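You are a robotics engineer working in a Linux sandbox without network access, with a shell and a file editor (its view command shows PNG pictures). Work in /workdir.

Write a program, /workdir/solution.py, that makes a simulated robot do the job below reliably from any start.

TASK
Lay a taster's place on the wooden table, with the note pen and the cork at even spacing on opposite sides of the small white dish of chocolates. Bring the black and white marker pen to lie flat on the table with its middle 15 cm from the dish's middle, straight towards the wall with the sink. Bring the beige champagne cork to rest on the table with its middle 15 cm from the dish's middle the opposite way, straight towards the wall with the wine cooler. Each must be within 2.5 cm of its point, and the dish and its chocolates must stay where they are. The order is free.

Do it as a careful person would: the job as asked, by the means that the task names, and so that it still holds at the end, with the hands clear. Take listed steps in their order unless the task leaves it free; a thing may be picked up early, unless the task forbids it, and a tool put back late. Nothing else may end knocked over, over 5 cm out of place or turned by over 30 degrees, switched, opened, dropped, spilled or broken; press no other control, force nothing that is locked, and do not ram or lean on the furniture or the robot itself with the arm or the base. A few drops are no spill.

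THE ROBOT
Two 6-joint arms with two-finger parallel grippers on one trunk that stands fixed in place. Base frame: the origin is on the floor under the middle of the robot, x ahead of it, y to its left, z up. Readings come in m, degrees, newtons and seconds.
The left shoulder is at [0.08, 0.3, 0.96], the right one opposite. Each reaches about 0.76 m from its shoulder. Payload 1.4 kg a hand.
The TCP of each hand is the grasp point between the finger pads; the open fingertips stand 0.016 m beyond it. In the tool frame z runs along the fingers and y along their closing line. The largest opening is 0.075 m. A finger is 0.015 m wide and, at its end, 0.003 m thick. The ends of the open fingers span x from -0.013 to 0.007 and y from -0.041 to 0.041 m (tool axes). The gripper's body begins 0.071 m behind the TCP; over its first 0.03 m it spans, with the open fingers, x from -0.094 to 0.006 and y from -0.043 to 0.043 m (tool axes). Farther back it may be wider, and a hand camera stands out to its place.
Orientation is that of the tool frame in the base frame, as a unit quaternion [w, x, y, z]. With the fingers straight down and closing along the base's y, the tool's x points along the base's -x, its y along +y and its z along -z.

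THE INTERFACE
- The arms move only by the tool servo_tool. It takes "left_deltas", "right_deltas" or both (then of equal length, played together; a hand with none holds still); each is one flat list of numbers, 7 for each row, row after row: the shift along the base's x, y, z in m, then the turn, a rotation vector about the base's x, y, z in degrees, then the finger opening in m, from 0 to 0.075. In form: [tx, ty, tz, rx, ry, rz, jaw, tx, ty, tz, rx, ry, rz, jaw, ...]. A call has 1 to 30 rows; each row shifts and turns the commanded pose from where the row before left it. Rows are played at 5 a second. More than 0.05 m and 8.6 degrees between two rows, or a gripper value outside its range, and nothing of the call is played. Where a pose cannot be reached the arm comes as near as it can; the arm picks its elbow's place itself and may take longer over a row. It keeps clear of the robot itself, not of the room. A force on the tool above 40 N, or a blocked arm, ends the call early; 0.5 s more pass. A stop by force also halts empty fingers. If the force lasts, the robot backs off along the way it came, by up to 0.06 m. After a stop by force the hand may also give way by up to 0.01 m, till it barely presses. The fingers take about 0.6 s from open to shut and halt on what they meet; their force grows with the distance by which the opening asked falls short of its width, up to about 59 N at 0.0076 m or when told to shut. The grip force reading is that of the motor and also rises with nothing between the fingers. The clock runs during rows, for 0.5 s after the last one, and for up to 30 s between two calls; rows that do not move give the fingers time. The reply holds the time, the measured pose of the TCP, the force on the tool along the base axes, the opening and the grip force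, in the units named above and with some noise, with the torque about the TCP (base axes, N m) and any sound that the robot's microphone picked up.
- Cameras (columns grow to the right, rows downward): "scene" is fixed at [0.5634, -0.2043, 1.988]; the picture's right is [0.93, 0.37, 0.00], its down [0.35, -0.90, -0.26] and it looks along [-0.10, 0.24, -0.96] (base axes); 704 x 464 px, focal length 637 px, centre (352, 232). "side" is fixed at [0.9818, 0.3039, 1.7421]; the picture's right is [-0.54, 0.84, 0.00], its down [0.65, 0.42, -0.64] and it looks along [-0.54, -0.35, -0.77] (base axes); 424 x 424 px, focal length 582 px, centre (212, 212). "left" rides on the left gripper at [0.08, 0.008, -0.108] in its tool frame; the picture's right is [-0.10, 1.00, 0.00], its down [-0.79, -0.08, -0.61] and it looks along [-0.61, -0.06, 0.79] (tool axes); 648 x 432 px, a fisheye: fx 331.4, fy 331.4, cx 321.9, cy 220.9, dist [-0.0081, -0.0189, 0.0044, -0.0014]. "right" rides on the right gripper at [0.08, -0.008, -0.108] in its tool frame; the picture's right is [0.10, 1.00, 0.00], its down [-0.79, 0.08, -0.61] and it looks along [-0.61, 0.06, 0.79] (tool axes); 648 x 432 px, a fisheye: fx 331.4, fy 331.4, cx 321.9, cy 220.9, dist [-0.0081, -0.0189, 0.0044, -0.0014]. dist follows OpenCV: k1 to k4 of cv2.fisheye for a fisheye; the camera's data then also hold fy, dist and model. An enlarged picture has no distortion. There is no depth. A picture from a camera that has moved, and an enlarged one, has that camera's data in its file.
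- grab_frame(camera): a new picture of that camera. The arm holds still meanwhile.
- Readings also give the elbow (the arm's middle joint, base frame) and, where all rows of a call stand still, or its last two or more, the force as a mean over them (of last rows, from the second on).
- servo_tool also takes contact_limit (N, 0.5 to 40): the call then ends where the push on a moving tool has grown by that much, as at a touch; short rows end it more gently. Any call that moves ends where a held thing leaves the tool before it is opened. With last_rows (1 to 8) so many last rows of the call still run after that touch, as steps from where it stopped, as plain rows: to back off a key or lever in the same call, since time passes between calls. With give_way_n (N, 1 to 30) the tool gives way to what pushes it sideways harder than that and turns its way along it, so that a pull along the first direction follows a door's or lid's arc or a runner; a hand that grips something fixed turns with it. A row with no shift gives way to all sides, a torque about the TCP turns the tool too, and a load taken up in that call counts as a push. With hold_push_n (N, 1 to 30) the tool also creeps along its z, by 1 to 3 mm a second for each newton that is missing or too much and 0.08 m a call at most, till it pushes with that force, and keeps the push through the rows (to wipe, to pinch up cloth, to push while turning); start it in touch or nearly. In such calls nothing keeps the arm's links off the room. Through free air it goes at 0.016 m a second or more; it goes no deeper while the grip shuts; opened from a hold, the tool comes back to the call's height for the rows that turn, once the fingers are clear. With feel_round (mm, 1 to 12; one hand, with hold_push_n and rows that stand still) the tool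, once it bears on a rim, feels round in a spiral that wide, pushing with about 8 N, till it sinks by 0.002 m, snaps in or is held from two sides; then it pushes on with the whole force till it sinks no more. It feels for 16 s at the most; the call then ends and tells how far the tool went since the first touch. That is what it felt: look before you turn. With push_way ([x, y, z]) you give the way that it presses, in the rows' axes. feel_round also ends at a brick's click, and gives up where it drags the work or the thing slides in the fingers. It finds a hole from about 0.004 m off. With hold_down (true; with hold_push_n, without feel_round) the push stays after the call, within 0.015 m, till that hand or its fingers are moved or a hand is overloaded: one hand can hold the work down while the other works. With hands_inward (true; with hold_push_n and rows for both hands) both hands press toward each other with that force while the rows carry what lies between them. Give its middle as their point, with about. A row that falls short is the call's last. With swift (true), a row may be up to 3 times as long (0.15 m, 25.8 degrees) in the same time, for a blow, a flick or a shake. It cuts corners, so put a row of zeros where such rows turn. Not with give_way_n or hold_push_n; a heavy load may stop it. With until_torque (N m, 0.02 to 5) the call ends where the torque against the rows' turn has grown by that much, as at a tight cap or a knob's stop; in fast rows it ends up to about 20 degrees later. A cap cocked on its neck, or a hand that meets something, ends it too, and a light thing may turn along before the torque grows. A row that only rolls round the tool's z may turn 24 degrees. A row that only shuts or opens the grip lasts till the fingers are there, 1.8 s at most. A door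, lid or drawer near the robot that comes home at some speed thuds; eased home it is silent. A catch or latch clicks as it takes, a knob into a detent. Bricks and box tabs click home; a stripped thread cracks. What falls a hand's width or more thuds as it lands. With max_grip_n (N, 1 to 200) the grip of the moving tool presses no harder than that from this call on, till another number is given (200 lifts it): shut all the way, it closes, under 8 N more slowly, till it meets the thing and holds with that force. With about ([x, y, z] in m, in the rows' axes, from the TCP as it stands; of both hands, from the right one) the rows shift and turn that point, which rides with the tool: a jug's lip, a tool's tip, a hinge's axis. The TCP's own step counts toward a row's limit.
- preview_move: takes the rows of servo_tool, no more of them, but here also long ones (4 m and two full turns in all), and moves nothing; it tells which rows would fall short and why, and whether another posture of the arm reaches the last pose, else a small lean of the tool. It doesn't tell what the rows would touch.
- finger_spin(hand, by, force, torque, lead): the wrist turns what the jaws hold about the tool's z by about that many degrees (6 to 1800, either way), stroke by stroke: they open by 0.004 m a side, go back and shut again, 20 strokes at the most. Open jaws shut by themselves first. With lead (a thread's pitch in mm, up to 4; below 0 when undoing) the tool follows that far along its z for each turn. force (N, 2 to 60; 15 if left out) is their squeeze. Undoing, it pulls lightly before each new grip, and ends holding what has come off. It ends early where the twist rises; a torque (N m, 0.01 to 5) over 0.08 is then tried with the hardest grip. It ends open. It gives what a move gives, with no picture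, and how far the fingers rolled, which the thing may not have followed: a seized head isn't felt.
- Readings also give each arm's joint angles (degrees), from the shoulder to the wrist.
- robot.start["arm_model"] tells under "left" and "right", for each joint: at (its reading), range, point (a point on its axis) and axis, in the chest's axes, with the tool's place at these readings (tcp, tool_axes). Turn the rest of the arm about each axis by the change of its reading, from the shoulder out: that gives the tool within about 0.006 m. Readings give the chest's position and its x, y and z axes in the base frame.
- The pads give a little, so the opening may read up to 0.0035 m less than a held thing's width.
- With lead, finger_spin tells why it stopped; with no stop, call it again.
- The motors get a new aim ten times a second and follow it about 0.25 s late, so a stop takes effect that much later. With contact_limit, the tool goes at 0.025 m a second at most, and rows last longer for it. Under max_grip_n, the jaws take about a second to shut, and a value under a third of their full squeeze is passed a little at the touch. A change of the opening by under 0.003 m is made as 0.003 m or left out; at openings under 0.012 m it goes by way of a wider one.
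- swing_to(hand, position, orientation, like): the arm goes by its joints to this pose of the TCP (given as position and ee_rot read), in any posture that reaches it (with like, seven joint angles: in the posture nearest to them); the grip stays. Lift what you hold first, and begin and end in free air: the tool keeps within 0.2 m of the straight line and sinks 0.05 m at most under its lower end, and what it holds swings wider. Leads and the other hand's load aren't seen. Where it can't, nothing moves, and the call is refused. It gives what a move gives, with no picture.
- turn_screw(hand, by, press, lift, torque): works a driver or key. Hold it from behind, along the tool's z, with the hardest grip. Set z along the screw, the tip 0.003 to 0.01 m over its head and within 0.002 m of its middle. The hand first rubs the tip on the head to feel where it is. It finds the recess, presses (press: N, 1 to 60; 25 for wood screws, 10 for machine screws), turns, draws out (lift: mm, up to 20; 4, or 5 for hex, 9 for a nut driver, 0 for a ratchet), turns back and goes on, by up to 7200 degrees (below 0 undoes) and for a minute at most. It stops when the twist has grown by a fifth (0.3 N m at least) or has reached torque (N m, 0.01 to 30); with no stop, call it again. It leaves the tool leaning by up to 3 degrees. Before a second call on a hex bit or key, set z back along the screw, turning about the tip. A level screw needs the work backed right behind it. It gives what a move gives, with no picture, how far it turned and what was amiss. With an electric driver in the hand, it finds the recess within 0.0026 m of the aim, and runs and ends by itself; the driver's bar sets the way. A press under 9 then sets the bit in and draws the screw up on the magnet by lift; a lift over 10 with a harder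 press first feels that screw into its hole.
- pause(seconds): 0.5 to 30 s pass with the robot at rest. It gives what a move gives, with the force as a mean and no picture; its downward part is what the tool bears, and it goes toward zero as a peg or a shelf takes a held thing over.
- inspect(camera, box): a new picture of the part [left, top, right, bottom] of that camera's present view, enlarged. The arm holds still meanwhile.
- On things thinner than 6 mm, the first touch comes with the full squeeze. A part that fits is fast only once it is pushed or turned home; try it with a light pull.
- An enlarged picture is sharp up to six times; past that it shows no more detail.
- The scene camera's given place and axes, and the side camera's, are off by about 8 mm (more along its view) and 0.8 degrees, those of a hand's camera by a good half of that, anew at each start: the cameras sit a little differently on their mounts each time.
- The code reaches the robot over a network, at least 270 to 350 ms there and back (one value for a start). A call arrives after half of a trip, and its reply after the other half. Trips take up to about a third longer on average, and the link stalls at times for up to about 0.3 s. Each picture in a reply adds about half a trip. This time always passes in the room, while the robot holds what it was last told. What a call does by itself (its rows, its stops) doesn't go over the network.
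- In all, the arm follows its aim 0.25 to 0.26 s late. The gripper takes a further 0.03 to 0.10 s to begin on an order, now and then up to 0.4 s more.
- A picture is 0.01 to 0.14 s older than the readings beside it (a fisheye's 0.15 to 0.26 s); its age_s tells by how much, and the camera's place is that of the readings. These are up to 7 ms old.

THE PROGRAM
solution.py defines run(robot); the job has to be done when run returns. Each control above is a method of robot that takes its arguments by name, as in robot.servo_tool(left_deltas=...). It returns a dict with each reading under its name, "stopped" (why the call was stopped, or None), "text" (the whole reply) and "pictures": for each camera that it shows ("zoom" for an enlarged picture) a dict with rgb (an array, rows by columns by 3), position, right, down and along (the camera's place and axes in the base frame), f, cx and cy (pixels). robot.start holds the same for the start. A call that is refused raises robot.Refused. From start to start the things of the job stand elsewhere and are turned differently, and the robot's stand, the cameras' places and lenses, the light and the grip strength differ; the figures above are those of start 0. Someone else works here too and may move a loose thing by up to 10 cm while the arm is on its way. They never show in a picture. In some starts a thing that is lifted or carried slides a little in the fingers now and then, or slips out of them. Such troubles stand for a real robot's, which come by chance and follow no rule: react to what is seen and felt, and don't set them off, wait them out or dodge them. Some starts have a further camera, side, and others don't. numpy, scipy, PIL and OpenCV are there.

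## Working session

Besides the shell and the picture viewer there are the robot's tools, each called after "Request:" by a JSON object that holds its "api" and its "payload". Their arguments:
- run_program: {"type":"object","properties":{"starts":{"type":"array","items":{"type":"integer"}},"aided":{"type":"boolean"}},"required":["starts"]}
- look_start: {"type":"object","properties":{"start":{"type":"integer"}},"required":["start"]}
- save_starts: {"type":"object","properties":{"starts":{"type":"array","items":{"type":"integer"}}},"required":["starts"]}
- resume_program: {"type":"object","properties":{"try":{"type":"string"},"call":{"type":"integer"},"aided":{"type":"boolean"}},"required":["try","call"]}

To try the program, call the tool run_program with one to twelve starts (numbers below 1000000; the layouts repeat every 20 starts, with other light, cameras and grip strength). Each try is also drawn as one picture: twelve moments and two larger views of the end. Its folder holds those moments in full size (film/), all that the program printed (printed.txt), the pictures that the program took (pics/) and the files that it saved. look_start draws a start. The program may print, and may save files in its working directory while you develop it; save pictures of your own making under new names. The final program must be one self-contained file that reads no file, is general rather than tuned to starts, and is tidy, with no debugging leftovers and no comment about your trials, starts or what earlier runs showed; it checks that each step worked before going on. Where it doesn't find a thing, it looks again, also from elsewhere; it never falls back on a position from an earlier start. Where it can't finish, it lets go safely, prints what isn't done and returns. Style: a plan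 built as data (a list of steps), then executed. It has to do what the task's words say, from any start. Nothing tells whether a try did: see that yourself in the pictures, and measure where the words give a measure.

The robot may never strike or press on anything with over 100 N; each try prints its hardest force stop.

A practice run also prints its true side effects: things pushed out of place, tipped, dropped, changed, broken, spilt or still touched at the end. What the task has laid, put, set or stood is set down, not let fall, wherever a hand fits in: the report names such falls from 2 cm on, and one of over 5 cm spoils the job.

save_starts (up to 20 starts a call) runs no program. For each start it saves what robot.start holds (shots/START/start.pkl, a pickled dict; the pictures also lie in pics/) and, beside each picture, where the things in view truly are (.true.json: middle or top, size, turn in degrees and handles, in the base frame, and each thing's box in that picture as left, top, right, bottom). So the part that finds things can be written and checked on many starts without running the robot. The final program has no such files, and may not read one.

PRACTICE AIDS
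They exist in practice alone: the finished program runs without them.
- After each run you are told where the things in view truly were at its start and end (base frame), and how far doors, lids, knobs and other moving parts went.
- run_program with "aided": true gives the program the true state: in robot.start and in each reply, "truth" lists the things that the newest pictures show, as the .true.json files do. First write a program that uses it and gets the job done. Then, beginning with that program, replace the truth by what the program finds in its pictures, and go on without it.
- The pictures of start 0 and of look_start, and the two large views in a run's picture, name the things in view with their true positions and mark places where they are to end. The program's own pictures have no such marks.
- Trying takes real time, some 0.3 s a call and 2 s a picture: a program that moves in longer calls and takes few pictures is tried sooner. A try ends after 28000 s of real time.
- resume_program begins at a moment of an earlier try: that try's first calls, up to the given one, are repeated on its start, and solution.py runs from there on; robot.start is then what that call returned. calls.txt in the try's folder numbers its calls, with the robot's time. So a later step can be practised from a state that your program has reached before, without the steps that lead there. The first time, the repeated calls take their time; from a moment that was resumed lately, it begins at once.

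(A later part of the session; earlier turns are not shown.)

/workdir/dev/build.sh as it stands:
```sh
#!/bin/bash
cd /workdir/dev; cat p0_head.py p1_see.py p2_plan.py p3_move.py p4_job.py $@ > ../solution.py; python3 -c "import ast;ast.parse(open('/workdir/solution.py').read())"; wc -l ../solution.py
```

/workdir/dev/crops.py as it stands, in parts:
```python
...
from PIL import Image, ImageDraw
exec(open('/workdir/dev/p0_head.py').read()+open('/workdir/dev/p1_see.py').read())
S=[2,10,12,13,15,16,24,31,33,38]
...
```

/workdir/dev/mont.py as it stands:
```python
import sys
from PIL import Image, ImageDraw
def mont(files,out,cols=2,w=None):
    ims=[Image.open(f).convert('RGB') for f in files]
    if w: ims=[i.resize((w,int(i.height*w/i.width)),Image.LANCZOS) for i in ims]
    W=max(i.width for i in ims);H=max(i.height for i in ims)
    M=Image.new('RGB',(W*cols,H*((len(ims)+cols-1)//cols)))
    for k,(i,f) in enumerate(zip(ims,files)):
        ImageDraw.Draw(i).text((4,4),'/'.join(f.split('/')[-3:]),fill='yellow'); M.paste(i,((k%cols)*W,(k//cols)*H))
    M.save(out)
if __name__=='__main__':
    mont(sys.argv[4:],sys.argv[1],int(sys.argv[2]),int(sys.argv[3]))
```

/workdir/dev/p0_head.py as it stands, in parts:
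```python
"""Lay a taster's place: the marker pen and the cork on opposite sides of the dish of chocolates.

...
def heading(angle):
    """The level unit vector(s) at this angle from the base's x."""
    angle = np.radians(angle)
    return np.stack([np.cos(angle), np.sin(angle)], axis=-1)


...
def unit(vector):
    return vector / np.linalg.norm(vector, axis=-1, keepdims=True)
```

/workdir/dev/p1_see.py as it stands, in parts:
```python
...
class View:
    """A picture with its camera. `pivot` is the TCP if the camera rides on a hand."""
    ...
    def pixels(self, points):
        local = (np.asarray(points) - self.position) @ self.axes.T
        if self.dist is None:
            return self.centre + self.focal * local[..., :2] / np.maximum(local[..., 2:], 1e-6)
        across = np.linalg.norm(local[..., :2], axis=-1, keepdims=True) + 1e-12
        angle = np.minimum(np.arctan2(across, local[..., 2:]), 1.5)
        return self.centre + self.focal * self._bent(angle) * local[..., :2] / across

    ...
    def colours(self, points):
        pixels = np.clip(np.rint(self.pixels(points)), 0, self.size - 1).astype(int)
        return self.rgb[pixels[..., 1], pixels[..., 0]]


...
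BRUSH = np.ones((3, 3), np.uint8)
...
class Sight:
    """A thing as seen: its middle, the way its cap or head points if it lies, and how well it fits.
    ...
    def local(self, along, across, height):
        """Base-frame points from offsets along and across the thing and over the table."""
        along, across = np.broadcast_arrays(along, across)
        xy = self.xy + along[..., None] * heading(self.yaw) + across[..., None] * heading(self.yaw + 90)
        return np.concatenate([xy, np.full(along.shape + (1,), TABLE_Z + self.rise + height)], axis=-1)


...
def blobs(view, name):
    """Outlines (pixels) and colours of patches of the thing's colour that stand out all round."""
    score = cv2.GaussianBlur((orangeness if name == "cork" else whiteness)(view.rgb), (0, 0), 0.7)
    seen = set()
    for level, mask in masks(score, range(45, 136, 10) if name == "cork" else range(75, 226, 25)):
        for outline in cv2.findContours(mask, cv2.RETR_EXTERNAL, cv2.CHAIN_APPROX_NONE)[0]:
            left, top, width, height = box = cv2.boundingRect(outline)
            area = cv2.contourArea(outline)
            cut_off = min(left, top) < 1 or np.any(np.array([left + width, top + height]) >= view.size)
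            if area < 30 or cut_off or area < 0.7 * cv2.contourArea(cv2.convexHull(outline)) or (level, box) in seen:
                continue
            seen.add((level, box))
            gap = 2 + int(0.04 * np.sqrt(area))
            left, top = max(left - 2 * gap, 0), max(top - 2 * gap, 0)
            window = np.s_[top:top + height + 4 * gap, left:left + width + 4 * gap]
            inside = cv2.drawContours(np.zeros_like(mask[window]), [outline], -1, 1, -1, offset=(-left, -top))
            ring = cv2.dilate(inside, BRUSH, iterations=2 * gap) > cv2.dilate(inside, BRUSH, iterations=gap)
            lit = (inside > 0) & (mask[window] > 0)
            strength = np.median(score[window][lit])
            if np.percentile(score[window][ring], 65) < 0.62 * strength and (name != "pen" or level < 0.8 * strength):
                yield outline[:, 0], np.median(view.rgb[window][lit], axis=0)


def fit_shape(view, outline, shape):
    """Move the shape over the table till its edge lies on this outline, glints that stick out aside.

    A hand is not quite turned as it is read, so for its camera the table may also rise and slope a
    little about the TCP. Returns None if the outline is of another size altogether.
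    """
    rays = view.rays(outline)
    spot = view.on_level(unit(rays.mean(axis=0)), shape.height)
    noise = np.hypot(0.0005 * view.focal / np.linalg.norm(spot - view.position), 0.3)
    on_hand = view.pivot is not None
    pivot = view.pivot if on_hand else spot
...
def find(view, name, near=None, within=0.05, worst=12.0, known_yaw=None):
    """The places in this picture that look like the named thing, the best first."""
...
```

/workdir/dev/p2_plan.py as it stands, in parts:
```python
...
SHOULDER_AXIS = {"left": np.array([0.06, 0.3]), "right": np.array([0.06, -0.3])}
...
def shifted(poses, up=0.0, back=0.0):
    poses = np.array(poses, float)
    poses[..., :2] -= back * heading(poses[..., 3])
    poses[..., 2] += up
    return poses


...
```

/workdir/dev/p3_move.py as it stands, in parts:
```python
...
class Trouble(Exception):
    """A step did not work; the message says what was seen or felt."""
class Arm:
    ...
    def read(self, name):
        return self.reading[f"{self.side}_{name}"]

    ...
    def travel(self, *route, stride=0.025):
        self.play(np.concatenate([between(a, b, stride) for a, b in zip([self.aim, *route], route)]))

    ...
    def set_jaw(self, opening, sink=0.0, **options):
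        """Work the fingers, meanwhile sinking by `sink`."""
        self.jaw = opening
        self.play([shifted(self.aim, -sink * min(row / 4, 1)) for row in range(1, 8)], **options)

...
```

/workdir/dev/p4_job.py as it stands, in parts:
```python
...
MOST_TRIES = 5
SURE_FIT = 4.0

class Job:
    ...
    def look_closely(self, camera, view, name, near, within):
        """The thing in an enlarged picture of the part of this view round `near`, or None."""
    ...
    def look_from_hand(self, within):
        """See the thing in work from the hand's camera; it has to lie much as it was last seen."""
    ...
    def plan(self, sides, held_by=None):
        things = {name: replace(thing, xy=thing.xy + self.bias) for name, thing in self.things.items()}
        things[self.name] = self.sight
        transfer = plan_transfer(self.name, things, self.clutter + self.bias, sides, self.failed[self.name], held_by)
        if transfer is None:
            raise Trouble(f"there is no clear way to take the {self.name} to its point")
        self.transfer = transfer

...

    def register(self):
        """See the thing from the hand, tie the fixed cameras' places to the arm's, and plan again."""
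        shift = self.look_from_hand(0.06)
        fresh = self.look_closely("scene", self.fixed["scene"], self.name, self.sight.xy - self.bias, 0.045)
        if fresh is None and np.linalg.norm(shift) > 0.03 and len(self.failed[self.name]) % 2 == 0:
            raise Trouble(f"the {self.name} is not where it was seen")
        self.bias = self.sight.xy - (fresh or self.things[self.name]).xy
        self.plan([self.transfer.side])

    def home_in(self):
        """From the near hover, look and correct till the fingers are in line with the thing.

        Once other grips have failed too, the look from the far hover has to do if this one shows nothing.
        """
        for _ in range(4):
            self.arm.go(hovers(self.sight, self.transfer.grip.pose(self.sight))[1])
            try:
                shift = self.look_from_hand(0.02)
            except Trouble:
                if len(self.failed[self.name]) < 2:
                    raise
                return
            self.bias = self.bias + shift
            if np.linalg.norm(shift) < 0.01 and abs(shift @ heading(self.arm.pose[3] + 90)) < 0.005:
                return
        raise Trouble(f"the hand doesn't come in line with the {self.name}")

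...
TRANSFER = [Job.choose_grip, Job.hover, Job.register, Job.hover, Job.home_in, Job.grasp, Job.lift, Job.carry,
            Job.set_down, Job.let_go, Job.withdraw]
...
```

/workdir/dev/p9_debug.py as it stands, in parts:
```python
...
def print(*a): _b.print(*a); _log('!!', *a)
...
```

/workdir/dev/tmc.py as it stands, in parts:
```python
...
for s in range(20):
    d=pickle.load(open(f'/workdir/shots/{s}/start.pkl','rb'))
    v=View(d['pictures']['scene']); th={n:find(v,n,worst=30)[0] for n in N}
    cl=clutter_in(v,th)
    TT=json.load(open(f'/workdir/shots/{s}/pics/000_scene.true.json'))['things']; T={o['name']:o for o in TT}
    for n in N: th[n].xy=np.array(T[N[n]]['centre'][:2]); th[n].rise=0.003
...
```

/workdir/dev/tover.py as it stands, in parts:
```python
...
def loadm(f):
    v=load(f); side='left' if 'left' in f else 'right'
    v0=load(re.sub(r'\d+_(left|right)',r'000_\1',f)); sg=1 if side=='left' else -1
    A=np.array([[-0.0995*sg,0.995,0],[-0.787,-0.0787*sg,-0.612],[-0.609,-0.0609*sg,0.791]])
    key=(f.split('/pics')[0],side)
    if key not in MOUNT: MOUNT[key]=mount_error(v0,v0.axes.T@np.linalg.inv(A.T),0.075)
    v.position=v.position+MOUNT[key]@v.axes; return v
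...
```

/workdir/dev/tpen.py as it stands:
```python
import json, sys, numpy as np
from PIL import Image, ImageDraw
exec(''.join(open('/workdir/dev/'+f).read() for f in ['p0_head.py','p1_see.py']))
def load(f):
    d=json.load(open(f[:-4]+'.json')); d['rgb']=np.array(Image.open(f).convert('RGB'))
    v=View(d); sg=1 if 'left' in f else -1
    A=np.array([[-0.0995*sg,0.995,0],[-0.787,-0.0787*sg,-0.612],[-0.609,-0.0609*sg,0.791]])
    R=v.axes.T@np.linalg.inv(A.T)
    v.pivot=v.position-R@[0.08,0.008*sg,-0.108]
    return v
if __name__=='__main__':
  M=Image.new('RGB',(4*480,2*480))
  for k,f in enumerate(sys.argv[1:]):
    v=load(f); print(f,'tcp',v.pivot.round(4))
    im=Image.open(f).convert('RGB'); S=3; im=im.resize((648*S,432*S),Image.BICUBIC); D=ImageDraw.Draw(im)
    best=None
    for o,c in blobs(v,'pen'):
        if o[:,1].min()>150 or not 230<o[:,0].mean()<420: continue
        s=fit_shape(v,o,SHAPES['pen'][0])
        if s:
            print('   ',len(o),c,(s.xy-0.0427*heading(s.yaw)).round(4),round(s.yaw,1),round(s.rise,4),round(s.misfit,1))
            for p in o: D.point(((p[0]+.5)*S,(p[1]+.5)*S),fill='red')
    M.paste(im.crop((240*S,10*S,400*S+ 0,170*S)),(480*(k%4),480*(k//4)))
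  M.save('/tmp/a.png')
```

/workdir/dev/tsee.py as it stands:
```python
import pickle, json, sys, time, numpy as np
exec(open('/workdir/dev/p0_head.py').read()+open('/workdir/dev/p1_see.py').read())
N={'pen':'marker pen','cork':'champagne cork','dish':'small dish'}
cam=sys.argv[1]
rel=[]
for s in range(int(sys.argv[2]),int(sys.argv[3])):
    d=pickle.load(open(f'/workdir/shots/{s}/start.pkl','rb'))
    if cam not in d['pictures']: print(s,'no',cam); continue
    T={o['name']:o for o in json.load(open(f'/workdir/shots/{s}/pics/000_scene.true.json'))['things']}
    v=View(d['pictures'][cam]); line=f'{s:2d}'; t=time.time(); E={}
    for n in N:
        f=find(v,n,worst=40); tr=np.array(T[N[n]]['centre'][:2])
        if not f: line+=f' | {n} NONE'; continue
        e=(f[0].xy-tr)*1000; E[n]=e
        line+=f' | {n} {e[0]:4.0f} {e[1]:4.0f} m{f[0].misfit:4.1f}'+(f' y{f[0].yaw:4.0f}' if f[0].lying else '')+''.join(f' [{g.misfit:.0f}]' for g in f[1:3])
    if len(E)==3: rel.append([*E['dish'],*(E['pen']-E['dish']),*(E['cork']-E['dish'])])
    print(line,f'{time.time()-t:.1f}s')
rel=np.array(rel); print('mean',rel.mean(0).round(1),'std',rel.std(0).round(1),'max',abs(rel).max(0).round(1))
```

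View /tmp/a.png

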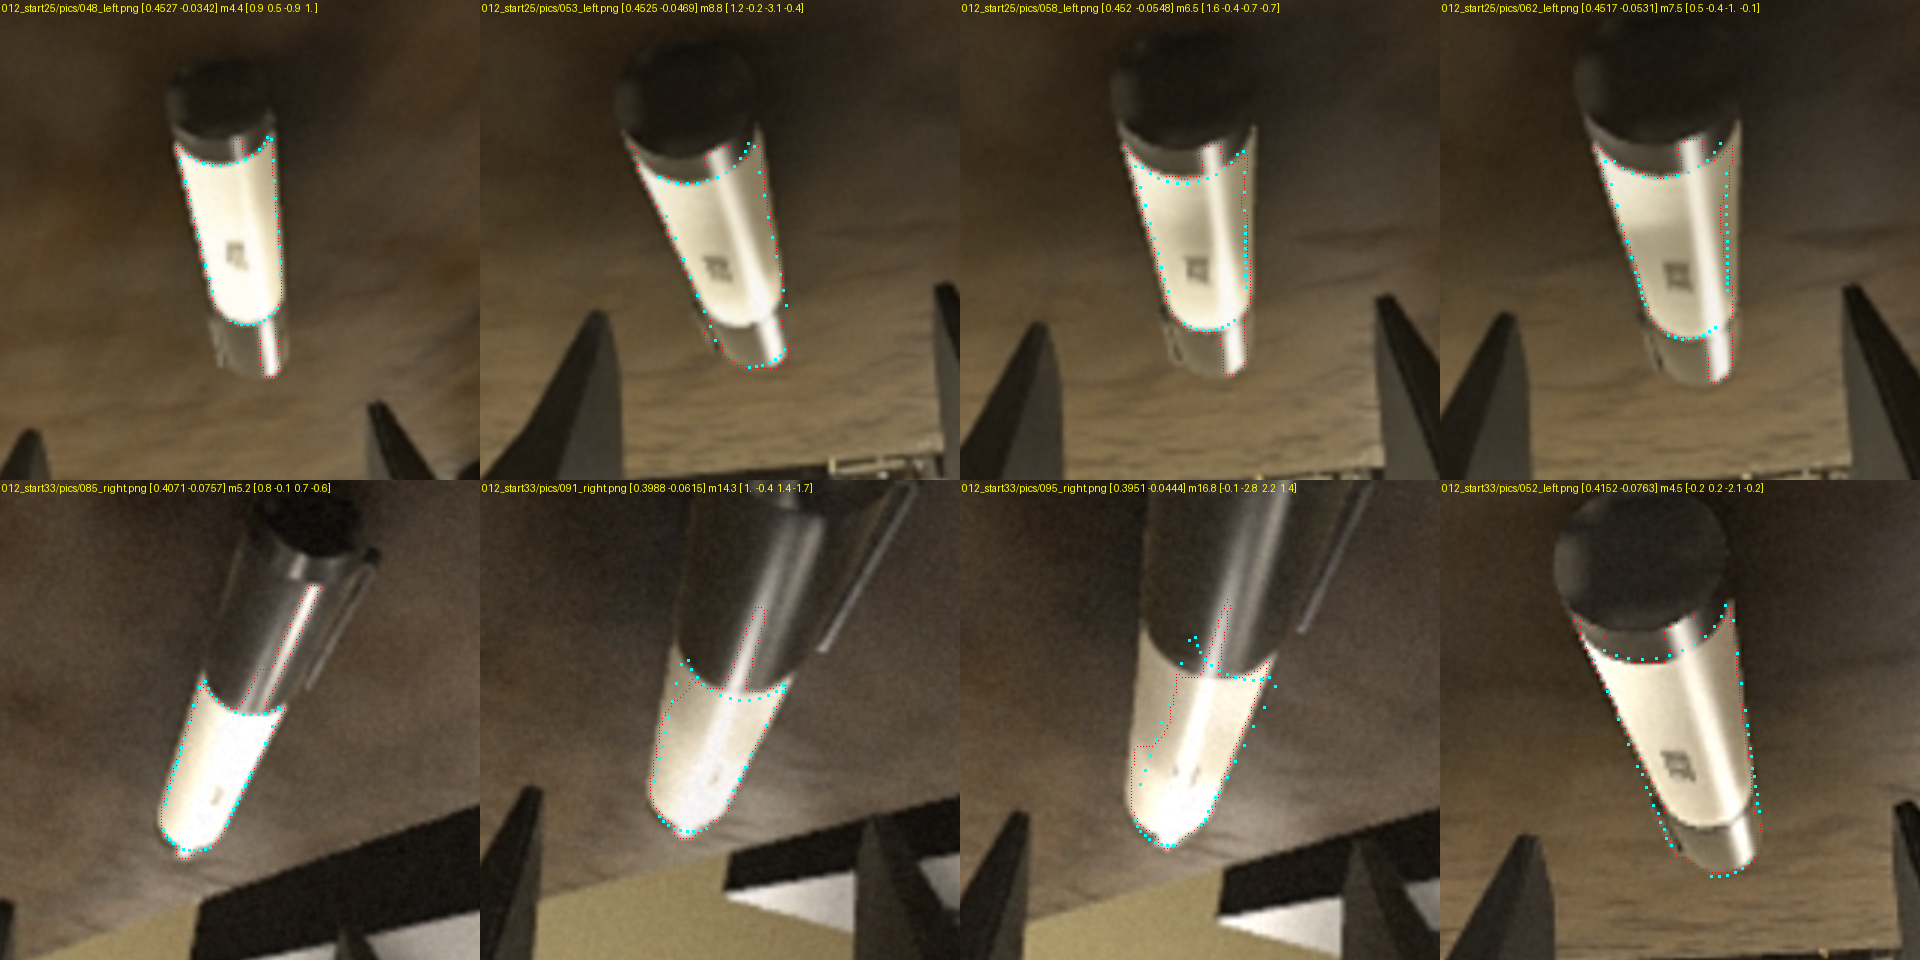

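```bash
cd /workdir && cat > dev/tpens.py <<'E'
# all hand pictures aimed at the pen: far/near estimates
import sys,glob; sys.path.insert(0,'/workdir/dev')
from tover import *
rows=[]
for run in sorted(glob.glob('/workdir/runs/0[01][0-9]_start*')):
    if run.split('/')[-1][:3]<'008': continue
    line=run[14:]; far=None
    for f in sorted(glob.glob(run+'/pics/*_left.png')+glob.glob(run+'/pics/*_right.png')):
        if '/000_' in f: continue
        v=loadm(f)
        r=find(v,'pen',v.pivot[:2],0.10,worst=25,known_yaw=-70 )
        c=find(v,'cork',v.pivot[:2],0.10,worst=9) if not r else []
        if c: continue
        if not r: line+=f' | {f[-13:-10] if "right" in f else f[-12:-9]} NONE'; continue
        s=r[0]; look=unit(s.xy-v.position[:2])
        n=f.split('/')[-1][:3]
        if v.pivot[2]>0.985: far=s; line+=f' | {n} F m{s.misfit:.1f}'; rows.append((1,s.misfit,0,0))
        elif far is not None:
            d=(s.xy-far.xy)*1000; a=d@look; b=d@[-look[1],look[0]]; line+=f' {n}({a:.0f},{b:.0f}) m{s.misfit:.1f}'; rows.append((0,s.misfit,a,b))
    if len(sys.argv)>1: print(line[:200])
rows=np.array(rows); near=rows[rows[:,0]==0]; far=rows[rows[:,0]==1]
print('far n',len(far),'misfit',np.percentile(far[:,1],[50,90,100]).round(1),'near n',len(near),'misfit',np.percentile(near[:,1],[50,90,100]).round(1),'along mean/std',near[:,2].mean().round(1),near[:,2].std().round(1),'across',near[:,3].mean().round(1),near[:,3].std().round(1))
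E
python3 dev/tpens.py; cp dev/p1_see.py /tmp/p1_thr.py; python3 - <<'E'
p=open('/workdir/dev/p1_see.py').read()
old=p[p.index("            gap = 2 + int(0.04"):p.index("def fit_shape")]
new='''            gap = 2 + int(0.04 * np.sqrt(area))
            left, top = max(left - 4 * gap, 0), max(top - 4 * gap, 0)
            window = np.s_[top:top + height + 8 * gap, left:left + width + 8 * gap]
            inside = cv2.drawContours(np.zeros_like(mask[window]), [outline], -1, 1, -1, offset=(-left, -top))
            lit = (inside > 0) & (mask[window] > 0)
            if name == "pen":
                inside = snapped(score[window], inside, 3 * gap)
                outline = max(cv2.findContours(inside, cv2.RETR_EXTERNAL, cv2.CHAIN_APPROX_NONE, offset=(left, top))[0], key=len)
            ring = cv2.dilate(inside, BRUSH, iterations=2 * gap) > cv2.dilate(inside, BRUSH, iterations=gap)
            if np.percentile(score[window][ring], 65) < 0.62 * np.median(score[window][lit]):
                yield outline[:, 0], np.median(view.rgb[window][lit], axis=0)


def snapped(score, patch, band):
    """The patch grown or shrunk to the sharpest step round it, so that its shaded sides count too."""
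    seeds = cv2.erode(patch, BRUSH) + 2 * (cv2.dilate(patch, BRUSH, iterations=band) == 0)
    grey = np.clip(16 * np.sqrt(score), 0, 255).astype(np.uint8)
    return (cv2.watershed(np.dstack([grey] * 3), seeds.astype(np.int32)) == 1).astype(np.uint8) | cv2.erode(patch, BRUSH)


'''
open('/workdir/dev/p1_see.py','w').write(p.replace(old,new))
E
python3 dev/tpens.py v;  python3 dev/tover.py runs/012_start25/pics/{048,053,058,062}_left.png runs/012_start33/pics/{085,091,095}_right.png runs/012_start33/pics/052_left.png
```

```text
far n 44 misfit [1.4 3.6 5.2] near n 59 misfit [ 2.7  7.6 16.8] along mean/std 8.7 7.1 across -2.5 2.6
008_start0 | 055 F m0.5 063(10,1) m0.5 | 075 F m1.0 082(9,-0) m0.7 089(7,1) m0.6 | 138 F m1.2
012_start25/pics/048_left.png [ 0.4502 -0.0371] m1.3 [ 0.5  0.4 -0.4  0.3]
012_start25/pics/053_left.png [ 0.4496 -0.0459] m2.3 [ 0.9  0.2 -0.5 -0.1]Traceback (most recent call last):
  File "/workdir/dev/tpens.py", line 11, in <module>
    r=find(v,'pen',v.pivot[:2],0.10,worst=25,known_yaw=-70 )
  File "<string>", line 276, in find
  File "<string>", line 190, in blobs
ValueError: max() iterable argument is empty
Traceback (most recent call last):
  File "/workdir/dev/tover.py", line 22, in <module>
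    v=loadm(f); LOG.clear(); r=find(v,'pen',v.pivot[:2],0.13,worst=40,known_yaw=-70)
                               ~~~~^^^^^^^^^^^^^^^^^^^^^^^^^^^^^^^^^^^^^^^^^^^^^^^^^
  File "<string>", line 276, in find
  File "<string>", line 190, in blobs
ValueError: max() iterable argument is empty
```

View /tmp/a.png

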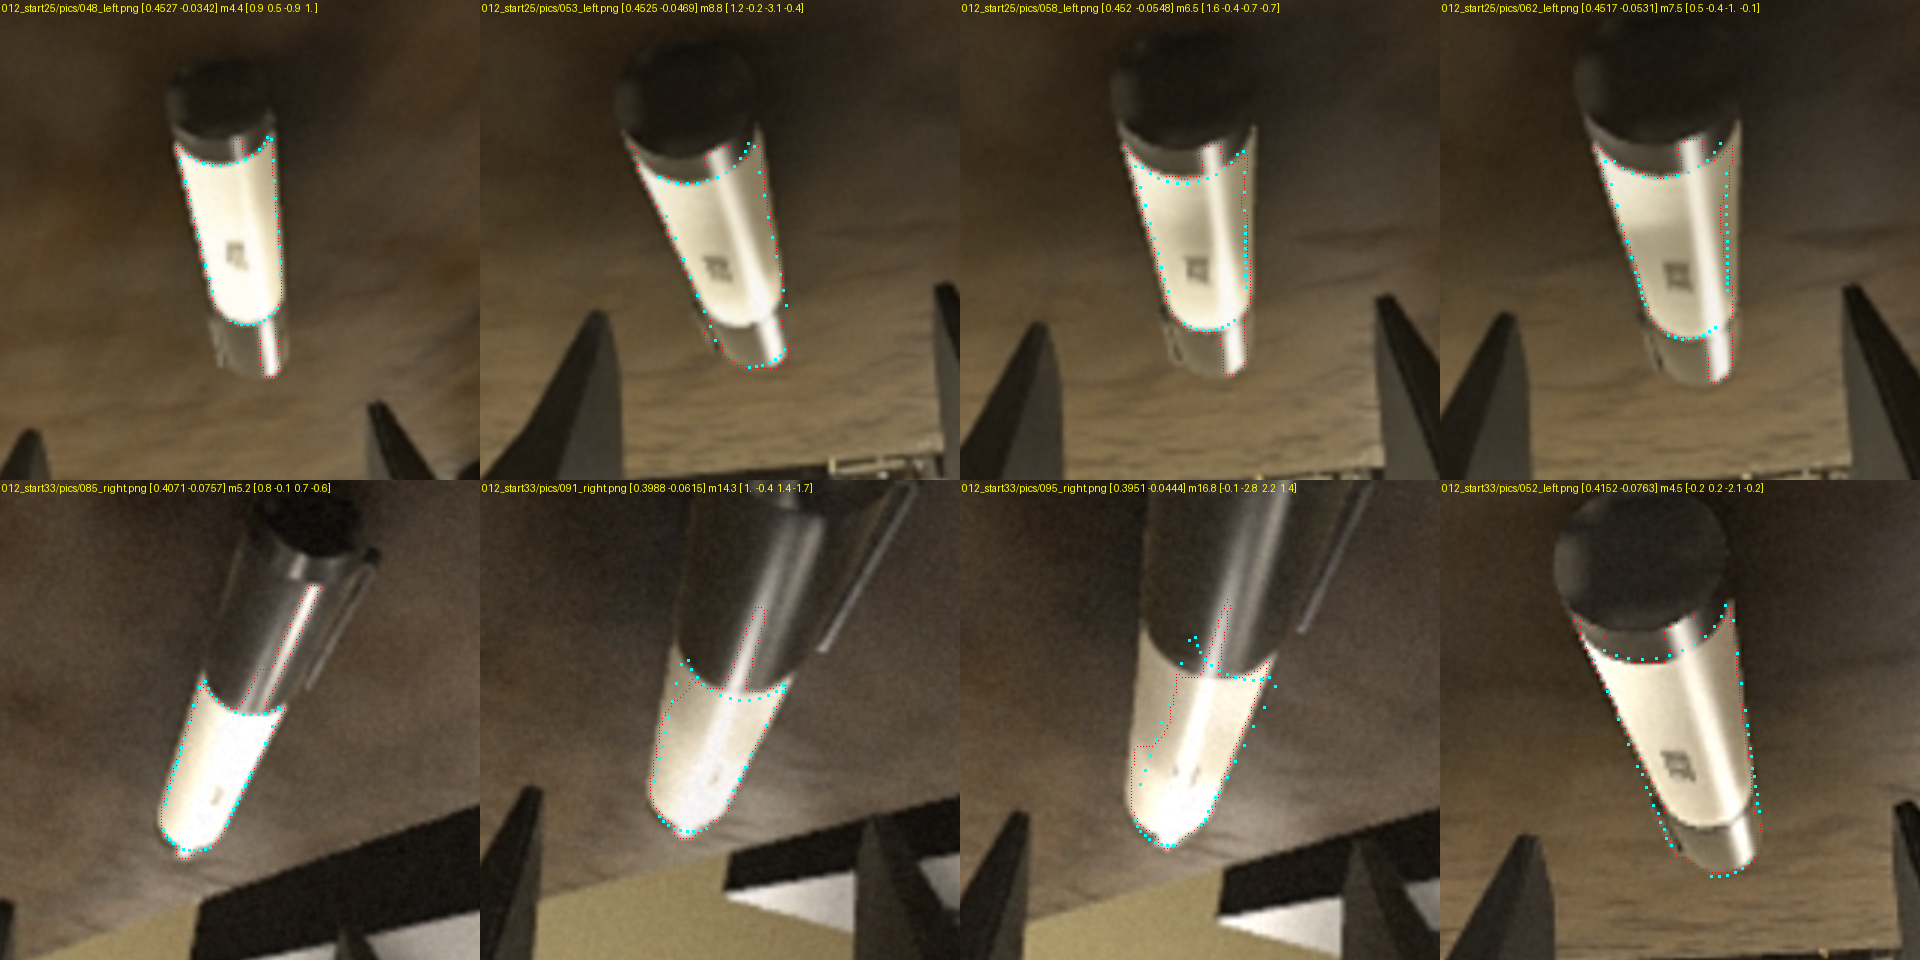

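```bash
cd /workdir && python3 - <<'E'
p=open('/workdir/dev/p1_see.py').read()
old=p[p.index("def snapped"):p.index("def fit_shape")]
new='''def grown(score, patch, band):
    """The patch grown to the sharpest step round it, so that its shaded sides count too."""
    seeds = patch + 2 * (cv2.dilate(patch, BRUSH, iterations=band) == 0)
    grey = np.clip(16 * np.sqrt(score), 0, 255).astype(np.uint8)
    return patch | (cv2.watershed(np.dstack([grey] * 3), seeds.astype(np.int32)) == 1)


'''
open('/workdir/dev/p1_see.py','w').write(p.replace(old,new).replace('snapped(','grown('))
E
python3 dev/tpens.py v;  python3 dev/tover.py runs/012_start25/pics/{048,053,058,062}_left.png runs/012_start33/pics/{085,091,095}_right.png runs/012_start33/pics/052_left.png
```

```text
008_start0 | 055 F m0.6 063(13,0) m0.6 | 075 F m0.9 082(10,-0) m0.8 089(8,1) m0.7 | 138 F m0.5
009_start1 | 047 F m0.5 053(3,-1) m0.3
009_start2 | 047 F m0.9 053(3,-3) m0.3 | 080 F m0.8 085(1,-3) m0.6
009_start3 | 067 NONE | 069 NONE | 078 F m1.7 083(4,-3) m2.2
009_start4 | 046 F m0.7 051(1,-1) m0.4
009_start5 | 083 F m1.5 088(2,-4) m3.5
009_start6 | 047 F m1.6 053(2,-4) m2.7 054(2,-4) m2.7 | 065 F m1.3 072(3,-4) m2.4 073(0,-5) m2.3 | 084 F m1.7 090(6,-6) m2.4 091(1,-6) m2.1 | 102 F m1.2 107(6,-4) m2.2 108(9,-4) m2.7 | 120 F m1.3 126(
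010_start3 | 050 F m1.2 056(8,-0) m3.0
010_start5 | 048 F m1.0 054(8,-4) m2.8
010_start6 | 051 F m1.4 056(4,-7) m2.6
010_start7 | 050 F m1.2 055(3,-6) m1.6 059(3,-4) m1.6
010_start8 | 050 F m2.1 056(14,1) m3.8 062(6,1) m2.3
010_start9 | 049 F m0.4 057(4,-0) m0.2
011_start10 | 052 F m0.8 058(3,1) m0.8
011_start11 | 051 F m1.2 058(2,-1) m0.6
011_start12 | 047 F m0.8 054(-0,-0) m1.0
011_start13 | 052 F m1.2 058(-6,2) m2.9
011_start14 | 056 F m1.0 062(2,-2) m2.0
011_start15 | 048 F m1.1 054(5,-3) m1.6
011_start16 | 053 F m0.6 059(1,-1) m0.5
011_start17 | 046 F m0.4 052(0,2) m0.6
011_start18 | 051 F m1.1 056(2,-4) m0.9 060(3,-5) m0.9
011_start19 | 049 F m0.8 056(2,-2) m0.8
012_start20 | 047 F m0.7 054(10,0) m0.6 | 085 F m0.8 089(1,-3) m0.8
012_start21 | 050 F m0.4 055(1,0) m0.6
012_start22 | 047 F m0.7 053(3,-1) m0.6
012_start24 | 048 F m0.9 054(1,-3) m0.5
012_start25 | 048 F m2.1 053(6,-5) m3.5 058(9,-6) m2.4 062(9,-6) m3.4 | 098 F m0.6 103(3,-3) m0.3
012_start33 | 046 F m1.3 052(5,-4) m3.4 | 085 F m1.3 091(3,1) m3.3 092(-3,1) m3.1 095(8,2) m5.0 096(4,2) m3.5 | 107 F m1.2 113(4,-4) m1.8
012_start35 | 048 F m1.2 054(-2,1) m1.8
012_start42 | 051 F m0.8 056(-0,-2) m0.6
far n 44 misfit [1.  1.6 2.1] near n 59 misfit [2.1 3.4 5. ] along mean/std 3.6 3.6 across -2.1 2.4
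012_start25/pics/048_left.png [ 0.4528 -0.0383] m2.1 [ 0.6  0.1 -0.8  0.6]
012_start25/pics/053_left.png [ 0.4501 -0.0457] m3.5 [ 1.1  0.2 -0.6  0.1]
012_start25/pics/058_left.png [ 0.4502 -0.0485] m2.4 [ 1.2  0.1 -0.5 -0.5]
012_start25/pics/062_left.png [ 0.4507 -0.0487] m3.4 [ 1.3 -0.  -0.6 -0.2]
012_start33/pics/085_right.png [ 0.41   -0.0744] m1.3 [0.5 0.1 0.2 0. ]
012_start33/pics/091_right.png [ 0.4078 -0.0724] m3.3 [ 0.6  0.4  0.6 -0.3]
012_start33/pics/095_right.png [ 0.4057 -0.0677] m5.0 [ 1.2  0.   0.7 -0.3]
012_start33/pics/052_left.png [ 0.4151 -0.0797] m3.4 [ 0.6 -0.3  0.   0.2]
```

View /tmp/a.png

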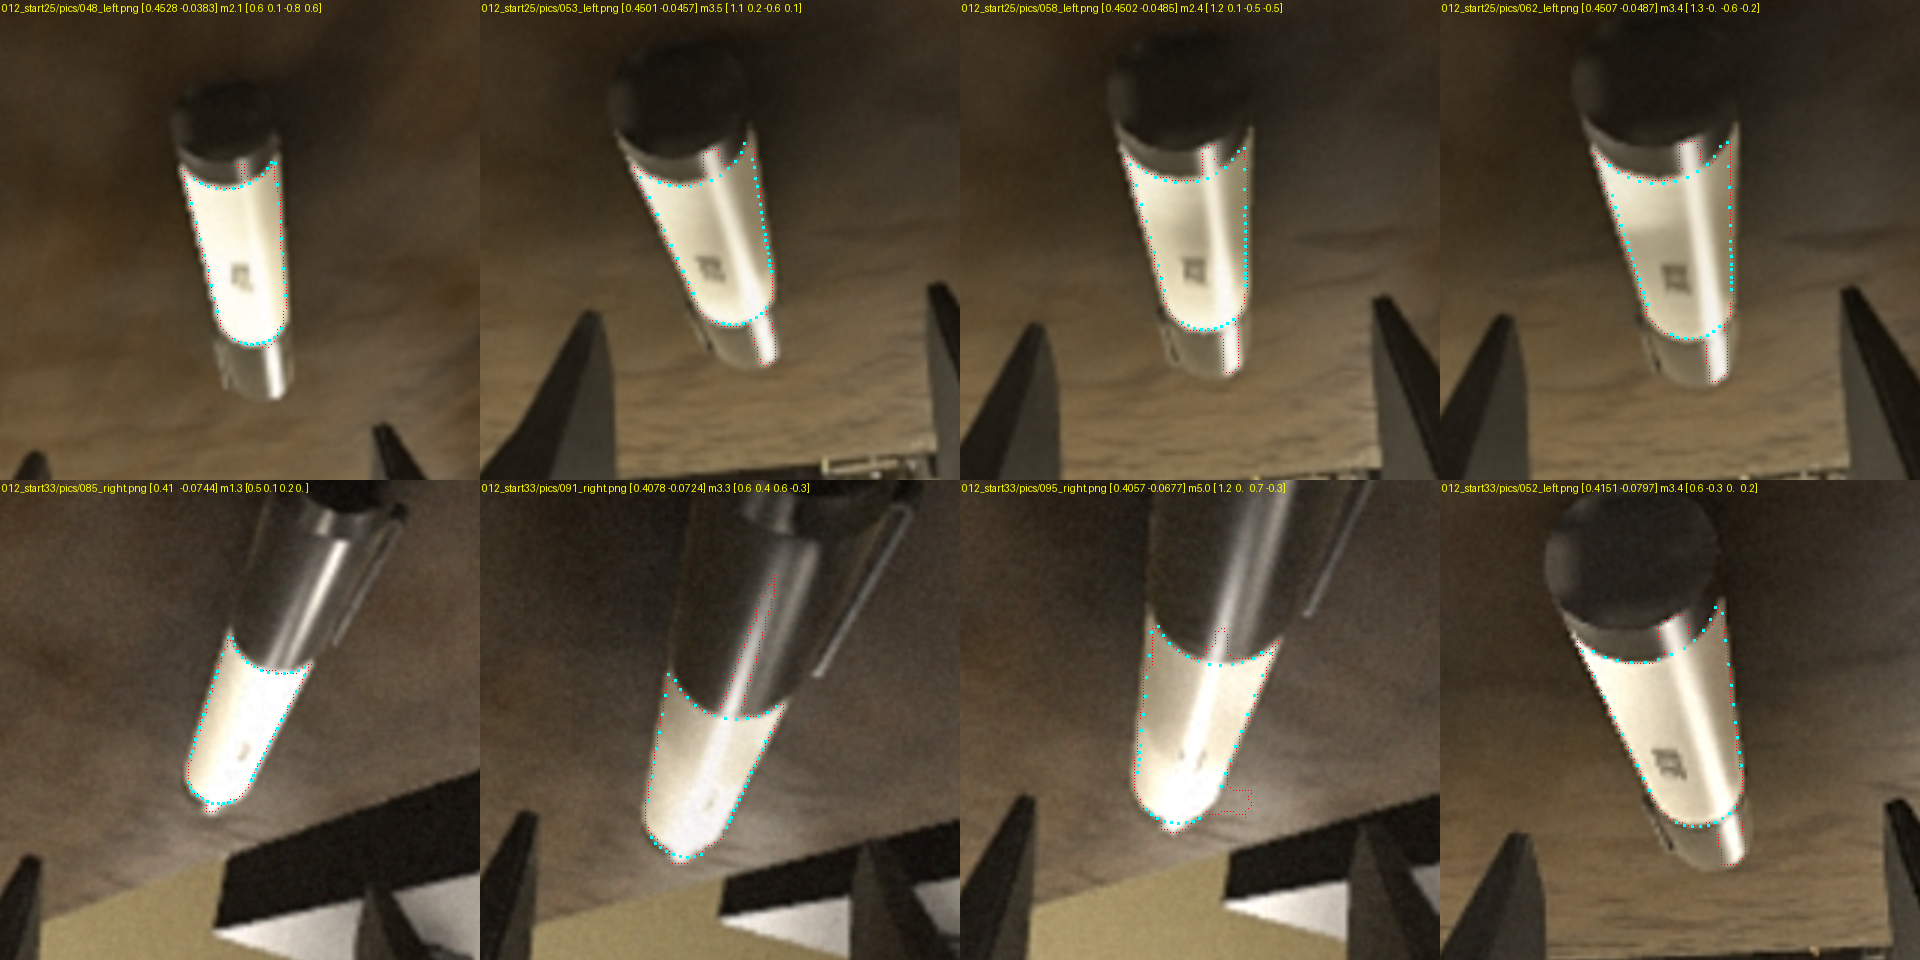

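```bash
cd /workdir && cat > dev/tzoom.py <<'E'
import sys,glob,json,time,numpy as np
from PIL import Image
def mod(p):
    g={}; exec(open('/workdir/dev/p0_head.py').read()+open(p).read(),g); return g
sys.modules['builtins'].__dict__
A=mod('/tmp/p1_thr.py'); B=mod('/workdir/dev/p1_see.py')
ms=[]
for f in sorted(glob.glob('/workdir/runs/0[01][0-9]_start*/pics/*_zoom.png')):
    if f.split('/')[3][:3]<'009': continue
    d=json.load(open(f[:-4]+'.json')); d['rgb']=np.array(Image.open(f).convert('RGB'))
    if d['position'][2]<1.5: continue
    a=A['find'](A['View'](d),'pen'); b=B['find'](B['View'](d),'pen')
    if a and b:
        ms.append((a[0].misfit,b[0].misfit,np.linalg.norm(a[0].xy-b[0].xy)*1000))
        if ms[-1][2]>3 or b[0].misfit>5: print(f[14:],np.round(ms[-1],1))
    elif a or b: print(f[14:],'old',[(s.xy.round(3),round(s.misfit,1)) for s in a],'new',[(s.xy.round(3),round(s.misfit,1)) for s in b])
print(len(ms),np.percentile(ms,[50,90,100],axis=0).round(1))
E
(python3 dev/tzoom.py > /tmp/z.txt 2>&1 &  (python3 dev/tsee.py scene 0 80 > /tmp/s1.txt; python3 dev/tsee.py side 0 80 > /tmp/s3.txt); wait); cat /tmp/z.txt; tail -qn1 /tmp/s1.txt /tmp/s3.txt; awk -F'|' '{split($2,b," "); if (b[2]>30||b[2]<-30||b[3]>30||b[3]<-30||/NONE/) print}' /tmp/s1.txt /tmp/s3.txt; cut -d'|' -f2 /tmp/s1.txt | grep '\[' | head -30
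```

```text
010_start8/pics/098_zoom.png [ 3.1  2.1 42.7]
011_start15/pics/049_zoom.png old [] new [(array([ 0.45 , -0.044]), np.float64(9.8))]
012_start22/pics/094_zoom.png old [] new [(array([ 0.559, -0.43 ]), np.float64(0.6))]
012_start25/pics/049_zoom.png [5.4 6.8 0. ]
012_start35/pics/049_zoom.png old [(array([ 0.422, -0.054]), np.float64(11.0))] new []
149 [[ 1.8  0.7  0.2]
 [ 3.8  2.2  0.4]
 [ 5.4  6.8 42.7]]
mean [ 1.8  0.6  1.  -0.5  2.2  4.5] std [ 9.8 10.4  2.2  1.8 24.6 30.9] max [ 25.8  25.5   5.3   5.9 220.4 277.9]
mean [ 0.9  0.4  0.3  7.4 36.1 59.1] std [  6.5   6.1   4.6  71.2  88.  128.5] max [ 20.6  19.5  37.  640.2 304.4 465.6]
68 | pen  -29  634 m 8.3 y-167 [17] [19] | cork   10   -2 m 4.5 [6] [8] | dish    8   -6 m 1.0 0.9s
 pen    2  -13 m 1.0 y -69 [28] 
 pen   11    1 m 3.2 y -70 [12] 
 pen   -1    4 m 3.7 y -69 [38] 
 pen  -11    4 m 2.7 y -71 [23] 
 pen   -8    7 m 2.6 y -70 [21] 
 pen   11   -1 m 1.6 y -70 [18] 
 pen   18  -23 m 1.8 y -70 [29] [31] 
 pen    2   10 m 2.8 y -69 [25] 
 pen   -4  -10 m 4.0 y -70 [25] 
 pen    1    3 m 5.2 y -70 [25] 
mean [ 1.8  0.6  1.  -0.5  2.2  4.5] std [ 9.8 10.4  2.2  1.8 24.6 30.9] max [ 25.8  25.5   5.3   5.9 220.4 277.9]
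```

```bash
cd /workdir && python3 dev/mont.py /tmp/a.png 4 480 runs/010_start8/pics/098_zoom.png runs/012_start22/pics/094_zoom.png runs/012_start25/pics/049_zoom.png runs/011_start15/pics/049_zoom.png; cat > dev/tcap.py <<'E'
import sys,glob,json,time,pickle,numpy as np
from PIL import Image
src=open('/workdir/dev/p0_head.py').read()+open('/workdir/dev/p1_see.py').read()
exec(src)
_c=capped
out=[]
for f in sorted(glob.glob('/workdir/runs/0[01][0-9]_start*/pics/*_zoom.png')):
    if f.split('/')[3][:3]<'009': continue
    d=json.load(open(f[:-4]+'.json')); d['rgb']=np.array(Image.open(f).convert('RGB'))
    if d['position'][2]<1.5: continue
    v=View(d); b=find(v,'pen',known_yaw=0)
    if b: out.append((f,b[0]))
pickle.dump([(f,s.xy,s.yaw,s.misfit) for f,s in out],open('/tmp/pens.pkl','wb')); print(len(out))
E
python3 dev/tcap.py
```

```text
153
```

View /tmp/a.png

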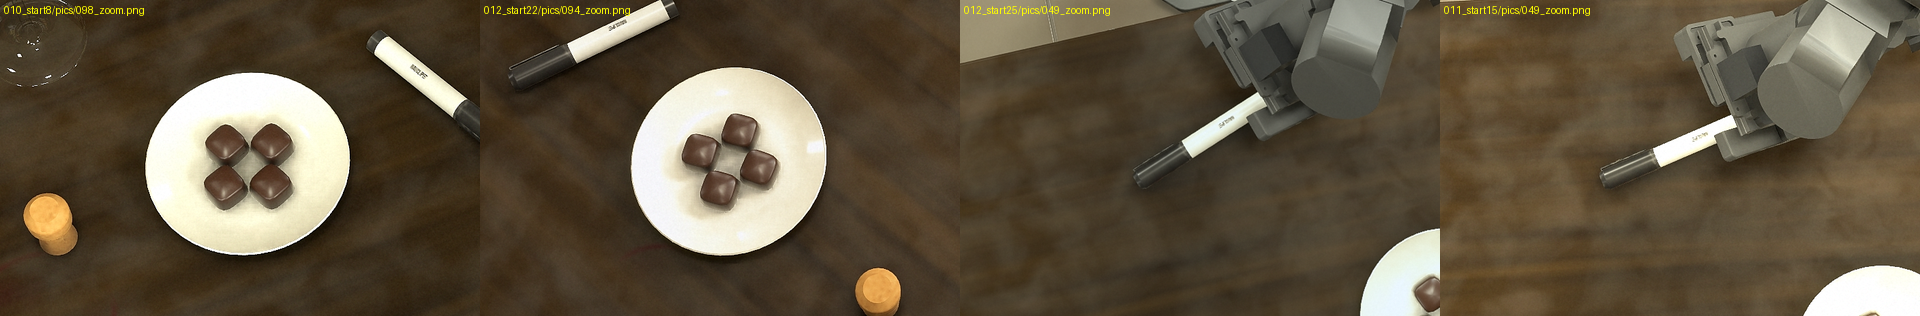

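```bash
cd /workdir && cat > /tmp/cap2.py <<'E'
import pickle,json,numpy as np
from PIL import Image
exec(open('/workdir/dev/p0_head.py').read()+open('/workdir/dev/p1_see.py').read())
def cc(view,pen):
    along = np.linspace(0.030, 0.062, 12)[:, None]
    strips = [np.median(view.colours(pen.local(along, np.array(across), 0.012)).reshape(-1, 3), axis=0) + 8
              for across in ([-0.005, -0.002, 0.002, 0.005], [0.018, 0.022], [-0.018, -0.022])]
    g = [np.log(c[2] / c[0]) for c in strips]
    return g[0] - np.mean(g[1:])
R=[]
for f,xy,yaw,m in pickle.load(open('/tmp/pens.pkl','rb')):
    d=json.load(open(f[:-4]+'.json')); d['rgb']=np.array(Image.open(f).convert('RGB')); v=View(d)
    if np.linalg.norm((v.pixels([*xy,0.93])-v.centre)/v.size)>0.25: continue
    a=Sight(xy,yaw,True,0,m); b=replace(a,xy=xy-0.0427*heading(yaw),yaw=yaw+180)
    R.append((*sorted([cc(v,a),cc(v,b)]),m,f[14:]))
R.sort(key=lambda r:r[1]-r[0]); print(len(R))
for r in R[:10]+R[len(R)//2:len(R)//2+1]: print(np.round(r[:3],2),r[3])
R=[]
for s in range(80):
  for cam in ('scene','side'):
    v=View(pickle.load(open(f'/workdir/shots/{s}/start.pkl','rb'))['pictures'][cam])
    T={o['name']:o for o in json.load(open(f'/workdir/shots/{s}/pics/000_scene.true.json'))['things']}
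    r=find(v,'pen',np.array(T['marker pen']['centre'][:2]),0.04,worst=30,known_yaw=-70)
    if not r: print(s,cam,'none'); continue
    a=r[0]; b=replace(a,xy=a.xy-0.0427*heading(a.yaw),yaw=a.yaw+180); R.append((cc(v,b),cc(v,a),s,cam))
R.sort(key=lambda r:r[1]-r[0])
for r in R[:8]+R[len(R)//2:len(R)//2+1]: print(np.round(r[:2],2),r[2:])
E
python3 /tmp/cap2.py
```

```text
9
[0.06 0.26 1.62] 012_start35/pics/045_zoom.png
[0.11 0.32 1.62] 010_start8/pics/051_zoom.png
[0.03 0.27 1.75] 012_start35/pics/023_zoom.png
[0.04 0.28 1.78] 012_start35/pics/007_zoom.png
[0.09 0.36 1.76] 010_start8/pics/046_zoom.png
[0.08 0.35 1.8 ] 010_start8/pics/011_zoom.png
[0.01 0.38 0.8 ] 012_start20/pics/023_zoom.png
[0.02 0.41 0.32] 012_start20/pics/007_zoom.png
[0.01 0.42 0.32] 012_start20/pics/043_zoom.png
[0.09 0.36 1.76] 010_start8/pics/046_zoom.png
68 side none
[0.1  0.21] (28, 'scene')
[0.05 0.16] (22, 'side')
[0.08 0.21] (48, 'scene')
[0.02 0.15] (23, 'side')
[0.01 0.17] (58, 'side')
[0.01 0.18] (77, 'side')
[0.01 0.18] (76, 'side')
[0.06 0.23] (6, 'side')
[0.04 0.37] (59, 'scene')
```

```bash
cd /workdir && python3 - <<'E'
p=open('dev/p4_job.py').read()
old=p[p.index("    def register"):p.index("    def home_in")]
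new='''    def register(self):
        """See the thing from the hand, tie the fixed cameras' places to the arm's, and plan again.

        A large shift may also mean that the thing was moved. If the hand hides it from the scene
        camera, a new survey has to tell; a shift that is still there after that is the camera's.
        """
        shift = self.look_from_hand(0.06)
        fresh = self.look_closely("scene", self.fixed["scene"], self.name, self.sight.xy - self.bias, 0.045)
        if fresh and fresh.misfit < SURE_FIT:
            self.things[self.name] = fresh
        elif np.linalg.norm(shift) > 0.03 and len(self.failed[self.name]) % 2 == 0:
            raise Trouble(f"the {self.name} is not where it was seen")
        self.bias = self.sight.xy - self.things[self.name].xy
        self.plan([self.transfer.side])

'''
p=p.replace(old,new).replace('SURE_FIT = 4.0','SURE_FIT = 4.5')
open('dev/p4_job.py','w').write(p)
E
cat > dev/p8_topple.py <<'E'


_carry = Job.carry
_done = []
def carry(self):
    if self.name == 'cork' and not _done:
        _done.append(1)
        a = self.arm; p = a.aim.copy()
        q = shifted(p, 0.0, -0.03); q[4] = max(p[4] - 35, 10); q[5] = 30 * (1 if self.bias[0] > 0 else -1)
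        q[:2] = p[:2] + 0.02 * heading(p[3]) if np.linalg.norm(p[:2] - SHOULDER_AXIS[a.side]) < 0.42 else p[:2] - 0.02 * heading(p[3])
        a.travel(q); a.set_jaw(0.075); a.travel(shifted(q, 0.04)); a.jaw = 0.075
        self.transfer = replace(self.transfer, side=self.transfer.side, grip=replace(self.transfer.grip, tilt=99))
        raise Trouble('toppled on purpose')
    return _carry(self)
TRANSFER[TRANSFER.index(_carry)] = carry
E
dev/build.sh p8_topple.py p9_debug.py
```

```text
1024 ../solution.py
```

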